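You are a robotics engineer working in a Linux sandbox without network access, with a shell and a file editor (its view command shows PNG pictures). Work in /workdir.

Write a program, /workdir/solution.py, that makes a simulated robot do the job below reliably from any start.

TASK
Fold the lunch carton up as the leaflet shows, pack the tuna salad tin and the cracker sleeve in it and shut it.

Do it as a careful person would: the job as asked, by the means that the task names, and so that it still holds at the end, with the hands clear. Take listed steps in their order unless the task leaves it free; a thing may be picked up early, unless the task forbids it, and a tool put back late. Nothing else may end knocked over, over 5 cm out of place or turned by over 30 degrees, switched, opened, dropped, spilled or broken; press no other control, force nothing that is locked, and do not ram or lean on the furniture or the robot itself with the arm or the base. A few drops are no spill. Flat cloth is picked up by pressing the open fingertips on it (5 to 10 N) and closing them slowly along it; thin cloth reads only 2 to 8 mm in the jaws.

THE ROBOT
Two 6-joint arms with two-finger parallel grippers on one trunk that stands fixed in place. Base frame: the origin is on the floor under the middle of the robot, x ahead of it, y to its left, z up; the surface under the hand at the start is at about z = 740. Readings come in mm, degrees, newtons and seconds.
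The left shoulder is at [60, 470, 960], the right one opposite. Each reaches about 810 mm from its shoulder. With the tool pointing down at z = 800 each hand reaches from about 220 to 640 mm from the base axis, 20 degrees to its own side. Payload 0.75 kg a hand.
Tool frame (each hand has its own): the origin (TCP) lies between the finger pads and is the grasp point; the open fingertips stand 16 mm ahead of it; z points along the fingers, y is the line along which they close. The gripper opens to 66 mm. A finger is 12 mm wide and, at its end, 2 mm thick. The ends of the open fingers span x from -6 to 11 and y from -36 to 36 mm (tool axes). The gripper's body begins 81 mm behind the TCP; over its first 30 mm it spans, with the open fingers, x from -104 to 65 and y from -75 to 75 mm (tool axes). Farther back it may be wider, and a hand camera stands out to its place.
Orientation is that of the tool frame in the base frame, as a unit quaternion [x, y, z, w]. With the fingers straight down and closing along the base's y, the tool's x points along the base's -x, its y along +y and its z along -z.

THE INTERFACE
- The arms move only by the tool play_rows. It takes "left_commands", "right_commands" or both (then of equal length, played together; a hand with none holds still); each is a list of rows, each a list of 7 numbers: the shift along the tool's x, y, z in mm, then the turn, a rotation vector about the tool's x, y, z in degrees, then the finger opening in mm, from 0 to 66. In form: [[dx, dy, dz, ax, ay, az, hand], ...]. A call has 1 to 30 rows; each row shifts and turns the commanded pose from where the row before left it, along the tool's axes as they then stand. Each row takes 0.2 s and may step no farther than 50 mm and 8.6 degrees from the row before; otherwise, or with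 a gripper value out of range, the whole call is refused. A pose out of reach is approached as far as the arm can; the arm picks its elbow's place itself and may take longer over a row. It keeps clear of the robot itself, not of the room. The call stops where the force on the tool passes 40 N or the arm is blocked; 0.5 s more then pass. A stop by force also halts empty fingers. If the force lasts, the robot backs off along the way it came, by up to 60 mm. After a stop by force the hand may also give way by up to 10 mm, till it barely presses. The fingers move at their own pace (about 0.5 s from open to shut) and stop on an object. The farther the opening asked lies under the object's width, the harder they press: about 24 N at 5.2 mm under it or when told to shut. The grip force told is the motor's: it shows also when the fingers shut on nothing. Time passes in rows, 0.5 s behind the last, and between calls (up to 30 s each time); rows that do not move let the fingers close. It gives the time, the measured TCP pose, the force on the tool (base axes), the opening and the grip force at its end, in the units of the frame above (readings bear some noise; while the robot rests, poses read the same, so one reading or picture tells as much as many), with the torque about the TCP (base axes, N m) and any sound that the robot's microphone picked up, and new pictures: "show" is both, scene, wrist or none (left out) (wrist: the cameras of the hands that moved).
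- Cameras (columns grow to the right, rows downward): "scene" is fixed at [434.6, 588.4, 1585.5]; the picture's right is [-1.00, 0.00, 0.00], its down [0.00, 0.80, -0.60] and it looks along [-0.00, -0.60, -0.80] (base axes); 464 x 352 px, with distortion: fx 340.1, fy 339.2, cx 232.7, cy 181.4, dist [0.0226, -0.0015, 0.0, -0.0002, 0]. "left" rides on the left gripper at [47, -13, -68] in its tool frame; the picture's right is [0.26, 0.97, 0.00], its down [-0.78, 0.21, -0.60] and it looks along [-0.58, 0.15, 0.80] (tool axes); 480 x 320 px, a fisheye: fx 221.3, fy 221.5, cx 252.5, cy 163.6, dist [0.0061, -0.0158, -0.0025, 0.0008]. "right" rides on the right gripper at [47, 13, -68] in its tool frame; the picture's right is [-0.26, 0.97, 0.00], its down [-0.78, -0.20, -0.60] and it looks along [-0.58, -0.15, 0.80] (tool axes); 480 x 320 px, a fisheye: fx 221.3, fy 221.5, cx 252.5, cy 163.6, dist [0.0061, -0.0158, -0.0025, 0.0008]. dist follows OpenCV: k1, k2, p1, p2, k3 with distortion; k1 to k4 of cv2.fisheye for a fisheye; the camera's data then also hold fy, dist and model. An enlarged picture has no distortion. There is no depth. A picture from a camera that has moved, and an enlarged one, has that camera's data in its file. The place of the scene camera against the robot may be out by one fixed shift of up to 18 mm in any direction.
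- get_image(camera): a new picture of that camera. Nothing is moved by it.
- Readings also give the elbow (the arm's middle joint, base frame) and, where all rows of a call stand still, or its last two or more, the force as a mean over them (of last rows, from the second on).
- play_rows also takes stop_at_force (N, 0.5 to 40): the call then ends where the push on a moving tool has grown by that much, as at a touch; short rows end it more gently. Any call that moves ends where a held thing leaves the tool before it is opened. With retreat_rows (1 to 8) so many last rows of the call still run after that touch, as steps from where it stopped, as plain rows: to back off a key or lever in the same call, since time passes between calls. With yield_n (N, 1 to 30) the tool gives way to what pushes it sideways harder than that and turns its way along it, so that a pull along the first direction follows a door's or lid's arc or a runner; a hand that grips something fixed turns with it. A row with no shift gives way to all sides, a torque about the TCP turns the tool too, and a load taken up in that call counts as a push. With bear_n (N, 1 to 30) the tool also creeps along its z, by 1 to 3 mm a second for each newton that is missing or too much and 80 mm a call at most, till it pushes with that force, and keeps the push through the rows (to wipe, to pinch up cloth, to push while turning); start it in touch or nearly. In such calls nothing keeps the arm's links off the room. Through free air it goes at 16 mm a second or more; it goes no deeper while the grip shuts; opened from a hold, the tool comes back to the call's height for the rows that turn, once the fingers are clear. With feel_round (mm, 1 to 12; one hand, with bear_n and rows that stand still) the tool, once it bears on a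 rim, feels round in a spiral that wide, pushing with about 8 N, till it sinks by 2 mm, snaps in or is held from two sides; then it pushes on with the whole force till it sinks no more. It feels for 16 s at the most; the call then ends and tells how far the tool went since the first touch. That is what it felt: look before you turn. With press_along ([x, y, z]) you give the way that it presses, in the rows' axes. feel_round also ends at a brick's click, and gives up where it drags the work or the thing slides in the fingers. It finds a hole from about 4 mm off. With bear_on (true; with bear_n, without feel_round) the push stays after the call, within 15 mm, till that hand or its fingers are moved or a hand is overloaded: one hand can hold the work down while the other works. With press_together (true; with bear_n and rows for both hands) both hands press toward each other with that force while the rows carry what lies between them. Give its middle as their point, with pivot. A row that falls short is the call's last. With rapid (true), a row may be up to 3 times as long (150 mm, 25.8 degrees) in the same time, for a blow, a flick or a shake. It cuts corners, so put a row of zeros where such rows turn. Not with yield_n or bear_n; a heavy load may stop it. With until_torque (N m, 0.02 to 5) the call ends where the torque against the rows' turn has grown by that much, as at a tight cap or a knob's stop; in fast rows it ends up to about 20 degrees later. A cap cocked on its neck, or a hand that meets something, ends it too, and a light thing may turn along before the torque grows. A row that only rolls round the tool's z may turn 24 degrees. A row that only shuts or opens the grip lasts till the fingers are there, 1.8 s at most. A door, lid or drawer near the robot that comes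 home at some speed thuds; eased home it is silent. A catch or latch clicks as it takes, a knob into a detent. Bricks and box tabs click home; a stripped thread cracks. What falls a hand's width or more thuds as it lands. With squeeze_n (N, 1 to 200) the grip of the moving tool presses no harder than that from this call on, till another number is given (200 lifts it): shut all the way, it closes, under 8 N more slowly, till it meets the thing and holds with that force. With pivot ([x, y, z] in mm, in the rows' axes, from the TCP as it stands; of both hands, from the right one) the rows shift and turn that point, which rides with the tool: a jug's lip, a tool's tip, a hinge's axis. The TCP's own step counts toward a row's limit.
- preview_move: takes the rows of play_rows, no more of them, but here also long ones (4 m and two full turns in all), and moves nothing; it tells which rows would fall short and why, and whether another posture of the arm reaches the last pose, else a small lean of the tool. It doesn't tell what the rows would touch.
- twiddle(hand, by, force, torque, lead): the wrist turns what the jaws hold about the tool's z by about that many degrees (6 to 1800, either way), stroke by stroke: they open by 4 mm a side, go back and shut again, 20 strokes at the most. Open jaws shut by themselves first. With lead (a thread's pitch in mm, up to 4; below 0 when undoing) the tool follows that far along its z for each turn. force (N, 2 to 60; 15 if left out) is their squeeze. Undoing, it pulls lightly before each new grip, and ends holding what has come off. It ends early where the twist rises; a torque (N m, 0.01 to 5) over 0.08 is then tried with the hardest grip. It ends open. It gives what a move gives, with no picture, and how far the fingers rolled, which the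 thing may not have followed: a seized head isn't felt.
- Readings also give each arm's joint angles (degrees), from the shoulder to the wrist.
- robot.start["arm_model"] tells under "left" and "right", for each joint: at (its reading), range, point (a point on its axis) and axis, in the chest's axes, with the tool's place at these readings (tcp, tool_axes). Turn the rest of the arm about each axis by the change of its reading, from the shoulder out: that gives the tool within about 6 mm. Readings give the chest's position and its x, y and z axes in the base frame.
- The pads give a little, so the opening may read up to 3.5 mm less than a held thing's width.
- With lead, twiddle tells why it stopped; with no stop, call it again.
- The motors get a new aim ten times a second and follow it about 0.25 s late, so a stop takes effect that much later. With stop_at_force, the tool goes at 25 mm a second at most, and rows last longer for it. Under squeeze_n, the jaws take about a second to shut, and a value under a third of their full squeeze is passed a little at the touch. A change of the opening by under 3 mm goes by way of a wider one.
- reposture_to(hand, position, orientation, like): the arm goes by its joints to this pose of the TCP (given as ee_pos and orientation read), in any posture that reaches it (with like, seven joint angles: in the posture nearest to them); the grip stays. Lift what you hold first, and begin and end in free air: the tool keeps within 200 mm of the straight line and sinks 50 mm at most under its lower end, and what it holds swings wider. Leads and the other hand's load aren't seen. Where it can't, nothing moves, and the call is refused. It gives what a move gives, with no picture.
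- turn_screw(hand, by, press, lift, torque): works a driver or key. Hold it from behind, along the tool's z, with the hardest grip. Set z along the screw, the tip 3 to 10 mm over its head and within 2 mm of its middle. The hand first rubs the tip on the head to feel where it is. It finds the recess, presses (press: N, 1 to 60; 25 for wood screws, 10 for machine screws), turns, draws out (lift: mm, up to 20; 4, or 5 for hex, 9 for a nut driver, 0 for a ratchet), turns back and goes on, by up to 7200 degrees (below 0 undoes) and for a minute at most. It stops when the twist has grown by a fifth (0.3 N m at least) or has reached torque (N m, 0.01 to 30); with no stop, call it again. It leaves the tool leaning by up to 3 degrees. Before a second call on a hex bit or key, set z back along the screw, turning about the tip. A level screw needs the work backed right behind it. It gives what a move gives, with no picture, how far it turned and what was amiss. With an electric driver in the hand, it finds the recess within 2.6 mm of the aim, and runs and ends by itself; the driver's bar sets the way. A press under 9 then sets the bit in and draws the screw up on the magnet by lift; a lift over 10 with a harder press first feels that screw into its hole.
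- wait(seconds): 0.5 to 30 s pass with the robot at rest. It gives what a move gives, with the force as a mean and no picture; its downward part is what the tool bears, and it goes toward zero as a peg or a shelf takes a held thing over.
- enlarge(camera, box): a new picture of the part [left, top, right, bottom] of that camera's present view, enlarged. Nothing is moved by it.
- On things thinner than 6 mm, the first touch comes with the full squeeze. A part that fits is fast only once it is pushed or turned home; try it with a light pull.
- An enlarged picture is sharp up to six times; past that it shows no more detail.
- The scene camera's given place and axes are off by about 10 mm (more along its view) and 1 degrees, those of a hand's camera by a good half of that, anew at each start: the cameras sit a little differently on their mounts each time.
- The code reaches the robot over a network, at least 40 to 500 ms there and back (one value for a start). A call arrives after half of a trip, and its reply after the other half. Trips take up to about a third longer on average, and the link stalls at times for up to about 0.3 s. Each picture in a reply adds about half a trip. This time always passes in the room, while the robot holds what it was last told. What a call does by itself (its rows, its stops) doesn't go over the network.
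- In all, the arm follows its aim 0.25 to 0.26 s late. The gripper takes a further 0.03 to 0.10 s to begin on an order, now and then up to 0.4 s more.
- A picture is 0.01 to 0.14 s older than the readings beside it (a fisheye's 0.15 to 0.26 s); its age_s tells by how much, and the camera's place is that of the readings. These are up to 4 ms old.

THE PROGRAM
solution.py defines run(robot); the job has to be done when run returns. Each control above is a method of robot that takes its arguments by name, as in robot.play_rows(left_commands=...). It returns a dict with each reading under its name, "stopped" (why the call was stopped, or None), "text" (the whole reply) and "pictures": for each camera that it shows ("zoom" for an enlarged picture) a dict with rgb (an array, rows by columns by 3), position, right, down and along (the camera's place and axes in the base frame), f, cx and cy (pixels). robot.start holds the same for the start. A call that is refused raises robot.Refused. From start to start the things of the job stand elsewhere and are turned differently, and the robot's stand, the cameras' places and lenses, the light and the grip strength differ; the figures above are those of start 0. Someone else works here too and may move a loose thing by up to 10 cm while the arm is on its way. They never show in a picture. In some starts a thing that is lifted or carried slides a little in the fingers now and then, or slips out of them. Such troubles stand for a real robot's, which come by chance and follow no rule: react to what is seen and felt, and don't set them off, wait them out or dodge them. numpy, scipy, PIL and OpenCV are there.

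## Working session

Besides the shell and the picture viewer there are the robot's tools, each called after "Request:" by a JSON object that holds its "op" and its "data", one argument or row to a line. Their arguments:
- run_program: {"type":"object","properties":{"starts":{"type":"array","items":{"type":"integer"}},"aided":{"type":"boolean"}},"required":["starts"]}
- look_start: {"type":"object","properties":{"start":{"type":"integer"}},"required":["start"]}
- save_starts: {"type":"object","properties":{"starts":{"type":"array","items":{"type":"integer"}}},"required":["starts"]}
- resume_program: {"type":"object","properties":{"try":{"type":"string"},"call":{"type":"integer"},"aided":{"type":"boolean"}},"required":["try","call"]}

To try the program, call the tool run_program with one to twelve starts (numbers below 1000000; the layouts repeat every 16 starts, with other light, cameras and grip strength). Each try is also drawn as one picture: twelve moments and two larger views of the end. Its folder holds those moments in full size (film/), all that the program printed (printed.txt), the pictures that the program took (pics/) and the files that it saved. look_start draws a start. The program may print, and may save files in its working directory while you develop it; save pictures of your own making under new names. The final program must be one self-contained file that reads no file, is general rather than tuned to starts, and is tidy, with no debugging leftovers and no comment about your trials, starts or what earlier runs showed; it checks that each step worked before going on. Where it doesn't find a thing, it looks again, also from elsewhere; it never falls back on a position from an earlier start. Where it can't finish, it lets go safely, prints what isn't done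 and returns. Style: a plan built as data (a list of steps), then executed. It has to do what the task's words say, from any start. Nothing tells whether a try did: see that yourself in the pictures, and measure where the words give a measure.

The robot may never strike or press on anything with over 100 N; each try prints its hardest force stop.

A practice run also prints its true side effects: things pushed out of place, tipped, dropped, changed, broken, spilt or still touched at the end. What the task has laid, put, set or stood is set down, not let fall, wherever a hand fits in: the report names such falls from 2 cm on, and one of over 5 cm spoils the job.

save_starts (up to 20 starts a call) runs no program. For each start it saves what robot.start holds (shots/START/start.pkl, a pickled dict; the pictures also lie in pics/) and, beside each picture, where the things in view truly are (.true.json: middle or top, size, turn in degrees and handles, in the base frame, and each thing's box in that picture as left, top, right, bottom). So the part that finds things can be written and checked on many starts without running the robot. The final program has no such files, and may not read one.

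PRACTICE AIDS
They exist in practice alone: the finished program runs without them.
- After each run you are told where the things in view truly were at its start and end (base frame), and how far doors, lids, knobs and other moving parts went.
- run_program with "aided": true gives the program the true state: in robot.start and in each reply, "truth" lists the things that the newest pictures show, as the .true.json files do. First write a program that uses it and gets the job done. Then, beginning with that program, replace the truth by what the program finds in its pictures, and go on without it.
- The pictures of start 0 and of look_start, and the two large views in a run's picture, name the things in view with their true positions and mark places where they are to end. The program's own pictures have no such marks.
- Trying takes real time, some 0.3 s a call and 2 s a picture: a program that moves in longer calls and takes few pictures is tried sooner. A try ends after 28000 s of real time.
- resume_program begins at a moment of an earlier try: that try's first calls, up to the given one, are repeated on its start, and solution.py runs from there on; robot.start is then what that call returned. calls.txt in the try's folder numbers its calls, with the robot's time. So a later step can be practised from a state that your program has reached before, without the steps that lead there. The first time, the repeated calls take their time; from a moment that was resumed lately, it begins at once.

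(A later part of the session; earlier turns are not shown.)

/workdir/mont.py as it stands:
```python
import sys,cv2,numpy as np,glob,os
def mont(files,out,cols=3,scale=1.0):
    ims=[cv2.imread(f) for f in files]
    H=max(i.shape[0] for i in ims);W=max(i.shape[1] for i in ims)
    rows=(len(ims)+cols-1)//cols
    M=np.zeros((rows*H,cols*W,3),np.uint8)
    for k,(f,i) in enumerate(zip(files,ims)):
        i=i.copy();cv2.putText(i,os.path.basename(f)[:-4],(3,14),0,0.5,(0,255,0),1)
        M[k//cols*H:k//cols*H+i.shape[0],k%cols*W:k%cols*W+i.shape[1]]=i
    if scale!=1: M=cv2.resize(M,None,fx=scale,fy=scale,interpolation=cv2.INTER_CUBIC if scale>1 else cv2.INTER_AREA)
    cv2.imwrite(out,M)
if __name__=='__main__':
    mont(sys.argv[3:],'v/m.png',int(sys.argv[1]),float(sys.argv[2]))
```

Request:
{"op": "resume_program", "data": {
  "try": "057_start0",
  "call": 228,
  "aided": true
}}

```text
start 0: the program ran to its end; ended at 461 s after 33 calls; force stops 1, the hardest at 40 N; side effects: lunch carton lid is still touched; lunch carton right side is still touched; lunch carton right inner is still touched; picture: runs/058_start0/film.png
truly, at the start (base frame, mm): lunch carton middle [382.0, -1.0, 741.0], turned -92.0 degrees; tuna salad tin middle [433.0, 342.0, 749.0], turned -69.0 degrees; lunch carton inside top [386.0, -1.0, 743.0], turned -92.0 degrees; cracker sleeve middle [360.0, -313.0, 749.0], turned -81.0 degrees; lunch carton left front ear middle [306.0, 102.0, 741.0], turned to -0.0 degrees (shut 90.0, open 0.0); lunch carton left outer wall middle [386.0, 114.0, 741.0], turned to -0.0 degrees (shut 90.0, open 0.0); lunch carton left wall top middle [387.0, 148.0, 741.0], turned to -0.0 degrees (shut 90.0, open 0.0); lunch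 carton left inner wall middle [388.0, 182.0, 741.0], turned to -0.0 degrees (shut 90.0, open 0.0); lunch carton right wall top middle [377.0, -151.0, 741.0], turned to -0.0 degrees (shut 90.0, open 0.0); lunch carton right front ear middle [300.0, -100.0, 741.0], turned to -0.0 degrees (shut 90.0, open 0.0); lunch carton right inner wall middle [376.0, -185.0, 741.0], turned to -0.0 degrees (shut 90.0, open 0.0); lunch carton right outer wall middle [378.0, -116.0, 741.0], turned to -0.0 degrees (shut 90.0, open 0.0); lunch carton front wall middle [302.0, 1.0, 741.0], turned to 0.0 degrees (shut 90.0, open 0.0); lunch carton left back ear middle [464.0, 97.0, 741.0], turned to 0.0 degrees (shut 90.0, open 0.0); lunch carton right back ear middle [458.0, -105.0, 741.0], turned to 0.0 degrees (shut 90.0, open 0.0); lunch carton back wall middle [463.0, -4.0, 741.0], turned to -0.0 degrees (shut 90.0, open 0.0)
truly, at the end (base frame, mm): lunch carton middle [453.0, 52.0, 742.0], turned -94.0 degrees; tuna salad tin middle [433.0, 342.0, 749.0], turned -69.0 degrees; lunch carton inside top [457.0, 52.0, 743.0], turned -94.0 degrees; cracker sleeve middle [364.0, -239.0, 749.0], turned -81.0 degrees; lunch carton right front ear middle [419.0, -23.0, 773.0], turned to 95.9 degrees (shut 90.0, open 0.0); lunch carton right wall top middle [448.0, -28.0, 804.0], turned to 95.9 degrees (shut 90.0, open 0.0); lunch carton right inner wall middle [450.0, 5.0, 797.0], turned to 8.3 degrees (shut 90.0, open 0.0); lunch carton right outer wall middle [448.0, -31.0, 773.0], turned to 89.4 degrees (shut 90.0, open 0.0); lunch carton left lid wing middle [499.0, 144.0, 851.0], turned to 1.5 degrees (shut 90.0, open 0.0); lunch carton lid middle [494.0, 50.0, 852.0], turned to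 7.2 degrees (shut 90.0, open 0.0); lunch carton tuck flap middle [482.0, 50.0, 926.0], turned to 0.2 degrees (shut 90.0, open 0.0); lunch carton front wall middle [402.0, 56.0, 773.0], turned to 86.8 degrees (shut 90.0, open 0.0); lunch carton left wall top middle [458.0, 132.0, 806.0], turned to 72.6 degrees (shut 90.0, open 0.0); lunch carton right lid wing middle [488.0, -45.0, 851.0], turned to -1.4 degrees (shut 90.0, open 0.0); lunch carton back wall middle [501.0, 49.0, 773.0], turned to 91.2 degrees (shut 90.0, open 0.0); lunch carton left inner wall middle [458.0, 129.0, 776.0], turned to 106.5 degrees (shut 90.0, open 0.0)
truly, parts that move: lunch carton left front ear turns from 90 (shut) to 0 (open) degrees: -0 at the start, -0 to 89.4 on the way, 89.4 at the end; lunch carton left outer wall turns from 90 (shut) to 0 (open) degrees: -0 at the start, -0 to 89.8 on the way, 89.8 at the end; lunch carton left wall top turns from 90 (shut) to 0 (open) degrees: -0 at the start, -0 to 73.7 on the way, 72.6 at the end; lunch carton left inner wall turns from 90 (shut) to 0 (open) degrees: -0 at the start, -0 to 106.5 on the way, 106.5 at the end; lunch carton right wall top turns from 90 (shut) to 0 (open) degrees: -0 at the start, -1.1 to 95.9 on the way, 95.9 at the end; lunch carton right front ear turns from 90 (shut) to 0 (open) degrees: -0 at the start, -0 to 110 on the way, 95.9 at the end; lunch carton right inner wall turns from 90 (shut) to 0 (open) degrees: -0 at the start, -8.7 to 8.3 on the way, 8.3 at the end; lunch carton right outer wall turns from 90 (shut) to 0 (open) degrees: -0 at the start, -0 to 91 on the way, 89.4 at the end
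  LOOK  [403.   9.] -7.6 0 lbe=89 lfe=89 liw=106 low=90 lwt=74 rbe=69 rfe=96 row=26
l lidclamp t 441.2 at [ 43.5  41.8 132.6] miss [ 5.4 -0.9  5.9] F [ 7.  -3.5  1.9] g 2.0
  LOOK  [403.3   8.3] -6.6 0 B=85 L=13 lbe=89 liw=106 low=90 lwt=74 rbe=68 riw=4 row=21 rwt=4
r 0.2 t 442.9 at [  -4.9 -174.5   49.5] miss [ 0.3  2.  -1.7] F [-0.9 -2.2 -5.2] g 0.0
  LOOK  [401.9   8.9] -6.6 0 L=15 lbe=89 liw=106 lwt=74 rbe=71 rfe=96 riw=8 row=28 rwt=9
r 0.5 t 444.6 at [  -6.8 -152.    70.3] miss [-1.6  1.9 -1.7] F [-1.2 -1.1 -4.6] g 21.0
  LOOK  [402.1   8. ] -6.9 0 B=86 L=12 low=90 lwt=74 rbe=83 rfe=96 row=53
r 0.75 t 446.3 at [  -6.  -126.6   79.2] miss [-0.8  1.9  0.6] F [-2.4 -4.2  1.1] g 38.9
  LOOK  [402.1   8. ] -6.9 0 B=86 L=12 low=90 lwt=74 rbe=87 rfe=96 row=71
r 1 t 447.9 at [  -5.1 -102.7   68.9] miss [-0.3 -1.3 -5.6] F [-3.6 -6.5  3.8] g 55.7
  LOOK  [402.1   8. ] -6.9 0 B=87 L=11 low=90 lwt=74 rbe=90 rfe=96 riw=-3 rlw=-5 row=90
r 25 t 449.6 at [ -2.3 -92.8  71.1] miss [ 2.  -6.7 -5.8] F [-2.8 -8.7 -3.2] g 55.2
  LOOK  [404.7  12.2] -7.2 0 B=87 L=10 low=90 lwt=74 rbe=90 rfe=96 row=90 rwt=5
  LOOK  [404.7  12.2] -7.2 0 B=87 L=10 low=90 lwt=74 rbe=90 rfe=96 row=90 rwt=5
r 45 t 451.8 at [  3.5 -83.3  72.7] miss [ 7.4 -9.1  0.4] F [-10.2 -17.5  11. ] g 55.4
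  LOOK  [414.9  25.2] -8.3 0 B=87 L=10 low=90 lwt=74 rbe=91 rfe=96 row=90 rwt=8
  LOOK  [414.9  25.2] -8.3 0 B=87 L=10 low=90 lwt=74 rbe=91 rfe=96 row=90 rwt=8
r 70 t 454.5 at [ 13.9 -76.8  64.7] miss [ 17.  -14.5   4.8] F [-12.6 -25.3  18.5] g 56.4
  LOOK  [432.7  45.7] -8.7 0 B=87 L=10 low=90 lwt=74 rbe=104 rfe=110 riw=-9 row=91 rwt=14
  LOOK  [432.7  45.7] -8.7 0 B=87 L=10 low=90 lwt=74 rbe=104 rfe=110 riw=-9 row=91 rwt=14
  TEXT ['stopped in row 6 (right hand): the force on the tool passed its limit at 40 N (the readings are from after the stop); the commanded pose is now the measured one']
r 90 t 456.7 at [ 12.6 -92.1  58.4] miss [0. 0. 0.] F [ 3.  2. -1.] g 59.8
  LOOK  [442.1  54.2] -7.0 0 B=87 L=9 low=90 lwt=74 rbe=90 rfe=98 riw=4 row=90 rwt=10
  LOOK  [442.1  54.2] -7.0 0 B=87 L=9 low=90 lwt=74 rbe=90 rfe=97 riw=4 row=90 rwt=10
r 110 t 460.2 at [ -7.1 -61.4  41.5] miss [-2.   0.7  3.6] F [-4.7 -5.   4.3] g 55.0
  LOOK  [453.  52.] -3.6 0 B=91 F=87 L=7 lwt=73 rbe=89 rfe=96 riw=8 row=89 rwt=96
  LOOK  [453.  52.] -3.6 0 B=91 F=87 L=7 lwt=73 rbe=89 rfe=96 riw=8 row=89 rwt=96
```

```bash
cd /workdir; P=runs/058_start0/pics; python3 mont.py 4 0.9 $(ls $P/*right.png | tail -7 | head -7) $(ls $P/*zoom.png | tail -5)
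```

```text
(no output)
```

View /workdir/v/m.png

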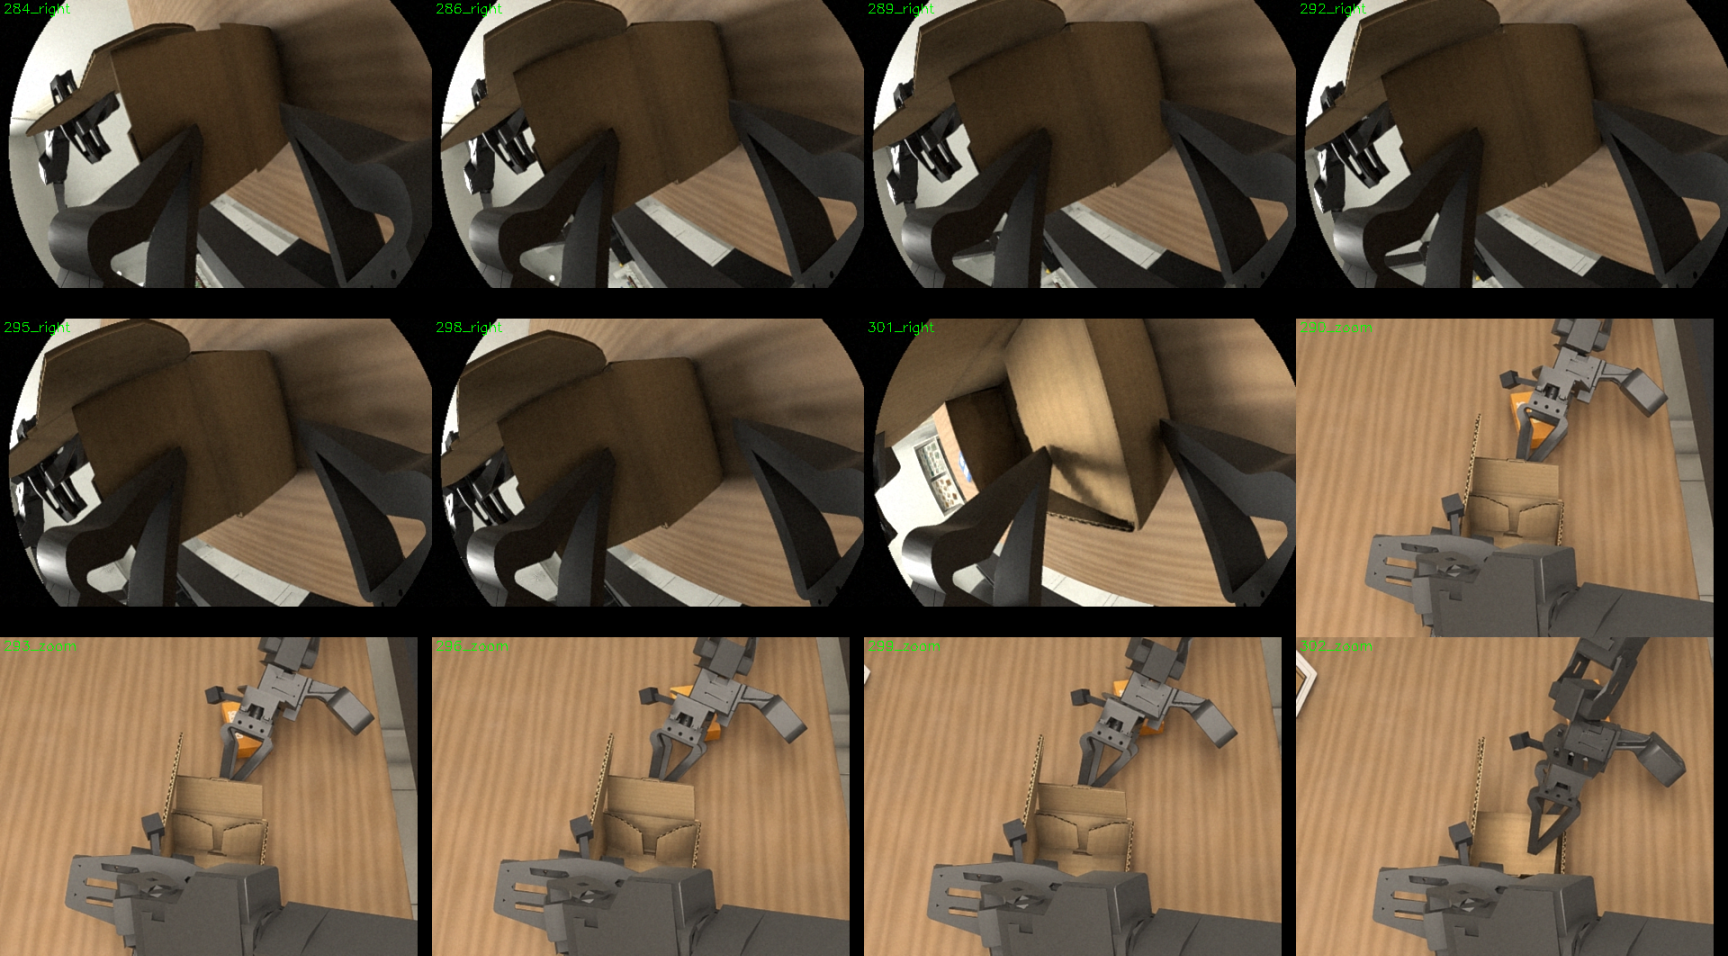

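```bash
cd /workdir && ls && cat s3.py
```

```text
cal.txt
cal_out.pkl
dev0.py
dry.py
e.py
e_back.py
e_ears.py
e_roll.py
e_side.py
g1.py
geo.py
lastrun.sh
lib0.py
lib1.py
mk0.py
mont.py
ov.py
pics
runs
s1.py
s2.py
s3.py
shots
solution.py
src
start0
t1.py
t2.py
t3.py
t4.py
t5.py
t6.py
t7.py
tools.py
v
vis0.py

class Hinge:
    """A crease: a point on it, the panel's way when flat and when square, and the way along it that the hand leans."""
    def __init__(self, point, flat, square, side, facing=1):
        self.point, self.flat, self.square, self.side, self.facing = point, flat, square, side, facing
    def out(self, angle):
        return np.cos(np.radians(angle)) * self.flat + np.sin(np.radians(angle)) * self.square
    def at(self, angle, radius, inward=0.0):
        return self.point + radius * self.out(angle) + inward * self.out(angle + 90)
    def pose(self, point, plane, lean, gap, finger=0, push=(0, 0, 0)):
        c, s = np.cos(np.radians(lean)), np.sin(np.radians(lean))
        z = -c * self.out(plane) - s * self.side
        x = self.facing * (c * self.side - s * self.out(plane))
        return Pose(point - finger * gap / 2 * self.out(plane + 90), np.c_[x, np.cross(z, x), z], gap, push)
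def UV(a): return turn(Z,a.yaw)[:,0],turn(Z,a.yaw)[:,1]
def wall(a,h,e,v):
    U,V=UV(a);return Hinge(a.W(e*48.9,v*SIGN[h],1.45),e*U,Z,SIGN[h]*V)
def hold(a,h,p,o,gap=66,F=14):
    q=a.P((*p,5),o,gap);a.choose_wrist(h,[q.but((0,0,80)),q]);a.go(h,q.but((0,0,80)),q.but((0,0,6)));a.go(h,q,q.but(push=(0,0,-F)),step=4);a.say(h,'hold');a.H=a.goal[h]
def braced(a,h,ps,step):
    o=OTHER[h];return a.move({h:ps,o:[a.H.but(push=a.H.push-p.push*[.8,.8,0]) for p in ps]},step=step)
def scoop(a,h,H,r,N=12,lean=47,top=75,follow=.6,plane=80):
    W=lambda th,rr,push=(0,0,0): H.pose(H.at(th,rr),plane+follow*th,lean,66,-1,push)
    z0=7*np.sin(np.radians(lean))-2
    p=W(0,r+7).but((0,0,z0))
    a.choose_wrist(h,[p.but((0,0,70))]+[W(t,r) for t in (0,25,50,75)]);a.go(h,p.but((0,0,70)),p.but((0,0,12)));a.settle(h);a.go(h,p,p.but(push=(0,0,-5)),step=3);a.say(h,'touch')
    dz=a.miss(h)[2]+z0
    at=lambda th,lift=4: W(th,r).but(dz*H.out(90+follow*th),push=lift*H.out(th+90)-N*H.out(th))
    braced(a,h,[at(0,-3)]*3,6);a.say(h,'push')
    braced(a,h,[at(t) for t in np.linspace(5,top,8)],8);a.say(h,top)
    braced(a,h,[W(top-30,r+25)],10);a.cam(h,'rel')
def overpose(H,th,r,lean,f=0,edge=62,plane=80):
    pt=H.at(th,edge,-1.5)-(edge-r)*H.out(max(plane,th))
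    return H.pose(pt,plane,lean,66,-1,f*H.out(th+90))
def park(a,h): return a.P((0,SIGN[h]*230,150),(-90*SIGN[h],30,0),66)
def ear(a,h,e,th):
    W=wall(a,h,e,80);return Hinge(W.at(th,38),W.side,W.out(th+90),W.out(th))
def earpose(a,h,e,th,al,off=-5,f=0):
    E=ear(a,h,e,th);az=np.interp(al,[0,90],[-100,-58] if e>0 else [-75,-90])
    return Pose(E.at(al,30,off),turn(Z,a.yaw)@aim(az*SIGN[h],48,0),0,f*E.out(al+90))
def clamp(a,h,th=84,v=30,lean=30,F=16):
    G=wall(a,h,-1,v);t0=a.ang['F'];g=lambda t,gap,f=0: G.pose(G.at(t,43),t,lean,gap,push=-f*G.out(t))
    p=g(t0,40);a.choose_wrist(h,[p.back(70),p]);a.go(h,p.back(70));a.go(h,p,step=20);a.settle(h);a.go(h,g(t0,0));a.go(h,g(th,0),g(th,0,F),step=5);a.H=a.goal[h];a.say(h,'clamp')
def unclamp(a,h):
    a.go(h,a.goal[h].but());a.go(h,a.goal[h].but(gap=40));a.go(h,a.goal[h].back(80))
def foldear(a,h,e):
    H=ear(a,h,e,a.ang['FB'[e>0]]);H.facing=-1;n=h[0]+'fb'[e>0]+'e';a0=a.ang.get(n,0)
    g=lambda al,f=0: pinchpose(H,al,23,np.interp(al,[100,170],[26,23]),f)
    p=g(a0-20);a.choose_wrist(h,[p.but(50*H.flat+50*Z)]+[g(x) for x in range(0,181,20)])
    a.go(h,p.but(50*H.flat+60*Z),p.but(40*H.flat+10*Z),p,step=25)
    a.go(h,*[g(x,np.interp(x,[90,150],[2,0])) for x in range(0,177,16)],step=7);a.cam(h)
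    a.go(h,a.goal[h].but(gap=0));a.say(h,'pinch');a.cam(h)
    a.go(h,g(130),g(100).but(gap=50));a.go(h,a.goal[h].but(50*H.flat+20*Z));a.cam(h,'rel')
def pushear(a,h,e=1,top=145):
    th=89;U,V=UV(a);V=V*SIGN[h];n=h[0]+'fb'[e>0]+'e';a0=-12
    ps=[earpose(a,h,e,th,al,f=1.) for al in np.linspace(a0,top,11)];p=earpose(a,h,e,th,a0,-16)
    a.choose_wrist(h,[p.back(60)]+ps);a.go(h,p.but(70*V+70*Z),p.but(40*V+10*Z),p,step=25)
    a.go(h,*ps,step=8);a.cam(h,'over')
    a.go(h,*[earpose(a,h,e,th,al) for al in np.linspace(top-15,75,4)],step=10);a.go(h,a.goal[h].back(70));a.cam(h,'rel')
def lidclamp(a,h,F=2):
    G=wall(a,h,1,42);G.facing=-1;t0=a.ang['B'];g=lambda t,L,gap,f=0: G.pose(G.at(t,63.5)+62.5*G.out(t+L),t+L,45,gap,push=-f*Z)
    p=g(t0,0,50);a.choose_wrist(h,[p.back(90),p,g(91,8,0)]);a.go(h,p.back(90));a.go(h,p,step=20);a.settle(h);a.go(h,g(t0,0,0));a.go(h,g(t0,0,0,F),g(91,8,0,F),step=3);a.H=a.goal[h];a.say(h,'lidclamp')
def ridge(a,h,F=15):
    p=a.P((-3,68*SIGN[h],66),(-90*SIGN[h],68,180),0);a.choose_wrist(h,[p]);a.go(h,p.but(40*Z).back(60),p.but(15*Z));a.go(h,p,p.but(push=-F*Z),step=3);a.say(h,'ridge');a.cam(h);a.go(h,p.but(15*Z),p.but(40*Z).back(60));a.cam(h)
def flap(a,h,u,v,z=1.45):
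    U,V=UV(a);return Hinge(a.W(u,v*SIGN[h],z),SIGN[h]*V,Z,-U)
def raise_side(a,h):
    o=OTHER[h];s=h[0];H=a.H;U,V=UV(a)
    O=flap(a,h,-15,83.3)
    g=lambda t: O.pose(O.at(t,51,-1.5),np.interp(t,[24,90],[20,58]),12,66,-1)
    p=g(23);a.choose_wrist(h,[p.back(100)]+[g(t) for t in range(20,91,14)])
    q=p.but(100*O.flat+12*Z);a.go(h,q.but(70*Z),q)
    G=wall(a,o,-1,30);a.go(o,H.but(),G.pose(G.at(63,43)+62*Z,63,30,0),step=10);c,y=a.c,a.yaw;a.cam(h,'lifted');a.c,a.yaw=c,y
    a.go(h,p.but(30*O.flat),p,step=12)
    a.move({h:[g(24)],o:[H.but(),H]},step=6);a.cam(h,'down')
    a.go(h,*[g(t) for t in np.linspace(30,88,6)],step=10);a.cam(h,'up')
    a.go(h,*[g(t) for t in np.linspace(75,35,4)],step=12);a.go(h,g(35).back(100));a.cam(h,'rel')
def lidh(a,h,v=0,B=None):
    W=wall(a,h,1,v);B=a.ang['B'] if B is None else B;return Hinge(W.at(B,63.5),W.out(B),W.out(B+90),W.side)
def wingh(a,h,l=55):
    L=lidh(a,h,72);t=a.ang.get('L',0);return Hinge(L.at(t,l),L.side,L.out(t+90),L.out(t))
def slide(a,o,c,yaw=0):
    R=turn(Z,yaw-a.yaw);c=np.array([*c,740.]);H=a.H
    a.H=Pose(c+R@(H.tip-a.c),R@H.axes,0,H.push);a.go(o,H.but(),a.H.but(),a.H,step=10);a.c,a.yaw=c,yaw;a.cam(o)
def pinchpose(H,al,lean=20,r=40,f=0):
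    up=H.at(al,r,-1.5);tau=np.interp(al,[0,90,170],[26,22,3])
    gap=(up-H.point)@H.out(90-tau)+3
    return H.pose(up,-tau,lean,np.clip(gap,0,66),1,f*H.out(al+90))
def foldwing(a,h):
    H=wingh(a,h,48);n=h[0]+'lw';a0=a.ang.get(n,0)
    p=pinchpose(H,a0-14);a.choose_wrist(h,[p.but(60*H.flat)]+[pinchpose(H,x) for x in range(0,181,20)])
    a.go(h,p.but(60*H.flat),p,step=25)
    for al in (45,90,130,175):
        a.go(h,*[pinchpose(H,x,f=np.interp(x,[90,150],[4,0])) for x in (al-28,al-14,al)],step=6);a.say(h,al);a.cam(h)
    a.go(h,a.goal[h].but(gap=0));a.say(h,'pinch');a.cam(h)
    a.go(h,pinchpose(H,110).but(gap=66));a.go(h,a.goal[h].but(70*H.flat));a.cam(h,'rel')
def front(a,over=157):
    h='left';P=a.P
    a.move({'left':[P((-60,180,120),(-90,45,0),66)],'right':[P((0,-40,120),(110,35,0),0)]})
    hold(a,'right',(30,22),(122,45,30),0,22)
    H=wall(a,h,-1,50)
    for k in range(3):
        if a.ang['F']<18: scoop(a,h,H,62.2)
    H=wall(a,h,-1,40);t0=a.ang['F'];p=overpose(H,t0,48,40)
    a.go(h,p.but(8*H.flat+25*Z),p.but(8*H.flat),p,step=12)
    a.go(h,*[overpose(H,t,48,40,3) for t in np.linspace(t0+10,over,10)],step=10);a.say(h,'over');a.cam(h);a.robot.wait(seconds=20);a.cam(h)
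    a.go(h,*[overpose(H,t,48,40,0) for t in np.linspace(140,70,5)],step=15);a.go(h,a.goal[h].back(60));a.cam(h,'rel')
    o='right';a.move({h:[park(a,h)],o:[a.goal[o].but(20*Z),a.goal[o].but((0,-40,110))]})
def backpose(a,h,t,r=179,tilt=58):
    B=wall(a,h,1,42);R=turn(Z,a.yaw)@aim(-85*SIGN[h],tilt,-90*SIGN[h]);return Pose(B.at(t,r,np.interp(t,[10,90,135],[-18,-8,-4]))-33*SIGN[h]*R[:,1],R,66)
def back(a,over=160):
    h='left';o='right';clamp(a,o,a.ang['F'],30,50,0);slide(a,o,(370,0),20);H=a.H;G=wall(a,o,-1,30);U,V=UV(a);F=a.ang['F']
    up=G.pose(G.at(F-42,43)+35*Z,F-42,50,0)
    b=lambda *k: backpose(a,h,*k);p=b(10)
    a.choose_wrist(h,[p.but(60*V+50*Z),p]+[b(t) for t in (50,80,110)]+[b(135,179,25),b(160,52,25)])
    a.go(h,p.but(70*V+90*Z),p.but(60*V));a.go(o,up,step=8);c,y=a.c,a.yaw;a.look('up');a.c,a.yaw=c,y
    a.go(h,p,step=15);a.go(o,H,step=8);unclamp(a,o);a.look('dn');a.c,a.yaw=c,y
    a.go(o,park(a,o).but(gap=0));hold(a,o,(10,-136),(90,45,0),0,22);a.look()
    for t in (50,90,130): a.go(h,*[b(x) for x in (t-30,t-20,t-10,t)],step=18);a.look(t)
    a.go(h,b(138,179,25),b(140,110,25),b(142,52,25),step=15);a.look()
    a.go(h,b(150,52,25),b(over,52,25).but(push=-3*Z),step=3);a.say(h,'over');a.look();a.robot.wait(seconds=25);a.look()
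    a.go(h,b(140,52,25),b(135,179,25),b(125),b(100),b(75),step=20);a.go(h,a.goal[h].but(100*V),park(a,h));a.look()
    a.go(o,a.goal[o].but(20*Z),park(a,o))
def rollpose(a,h,ph,u=-5):
    S=flap(a,h,u,83.3,64.5);S.facing=-1;tau=np.interp(ph,[0,90,160,180],[55,42,5,-8]);r=np.interp(ph,[0,90,155,170,180],[28,37,47,43,38])
    up=S.at(90+min(ph,90),6.7)+r*S.out(90+ph)-1.5*S.out(180+ph)
    gap=(2-(up-S.point)@S.flat)/np.cos(np.radians(tau))
    return S.pose(up,90-tau,15,max(gap,56 if ph<90 else 15.5),1)
def risepose(a,h,o0,k):
    O=flap(a,h,-5,83.3);O.facing=-1
    return O.pose(O.at(14+k*76,108-12*k,-2),35,15,max(k-.2,0)*70,1)
def packposes(a,h,c,yaw,v,w):
    az=(yaw+90*SIGN[h]+90)%180-90-90*SIGN[h];U,V=UV(a)
    return (Pose(c+7*Z+14*turn(Z,az)[:,0],aim(az,24,180),66),
      Pose(a.W(16,v,2.9+7+w/2*np.sin(np.radians(20))),turn(U,-20*SIGN[h])@aim(a.yaw,24,180),0))
def prop(a,h):
    s=h[0];o0=20
    p=risepose(a,h,o0,0);a.choose_wrist(h,[p]+[rollpose(a,h,x) for x in range(0,181,20)])
    V=UV(a)[1]*SIGN[h];a.go(h,p.but(50*V+90*Z),p.but(50*V+4*Z));a.go(h,p,step=20)
def roll(a,h):
    o0=0;a.go(h,*[risepose(a,h,o0,k) for k in (.2,.4,.6,.8,1)],step=8);a.heard=''
    for ph in (45,90,120,155,180):
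        ps=[rollpose(a,h,x) for x in (ph-20,ph-10,ph)]
        if not a.go(h,*ps,step=4): a.move({h:ps[-1:],OTHER[h]:[a.H]},step=4)
        if ph>150: a.say(h,ph);a.cam(h)
    p=rollpose(a,h,180)
    for k in range(1):
        a.go(h,p.but(7*Z),step=3);a.go(h,p.but(7*Z,0),squeeze_n=5);a.go(h,p.but(-10*Z,0),step=2);a.cam(h,'dn');a.go(h,p.but(gap=20))
        if 'click' in a.heard: break
    a.go(h,p.but(gap=40),squeeze_n=200);a.go(h,a.goal[h].back(70));a.cam(h,'rel')
def side(a,h):
    raise_side(a,h);roll(a,h)
def away(a,o):
    p=a.P((0,SIGN[o]*230,140),(-90*SIGN[o],40,0),0);a.choose_wrist(o,[p]);a.go(o,p)
def pack(a,h,name,v):
    t=a.T[name];c=np.array([*t['centre'][:2],740.]);w=t['size'][1]
    p,q=packposes(a,h,c,t['yaw'],v,w)
    a.choose_wrist(h,[p.but(80*Z),p,q.but(90*Z),q]);U,V=UV(a)
    a.go(h,p.but(80*Z),p.but(25*Z));a.settle(h);a.cam(h);print(a.T[name]['centre'],c);a.go(h,p,step=10);a.go(h,p.but(gap=0));a.say(h,'grip')
    a.go(h,p.but(100*Z,0),q.but(90*Z-20*U+200*SIGN[h]*V),q.but(90*Z-20*U),q.but(70*Z));a.settle(h);a.cam(h);a.go(h,q.but(15*Z),step=15);a.settle(h);a.go(h,q,q.but(push=(0,0,-2)),step=4);a.say(h,'down')
    a.go(h,q.but(gap=w+6));a.cam(h);a.go(h,q.back(110,w+6),step=15);a.cam(h);away(a,h);print(a.C(np.array(a.T[name]['centre'])),a.T[name]['yaw'],a.T[name]['tilt'])
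```

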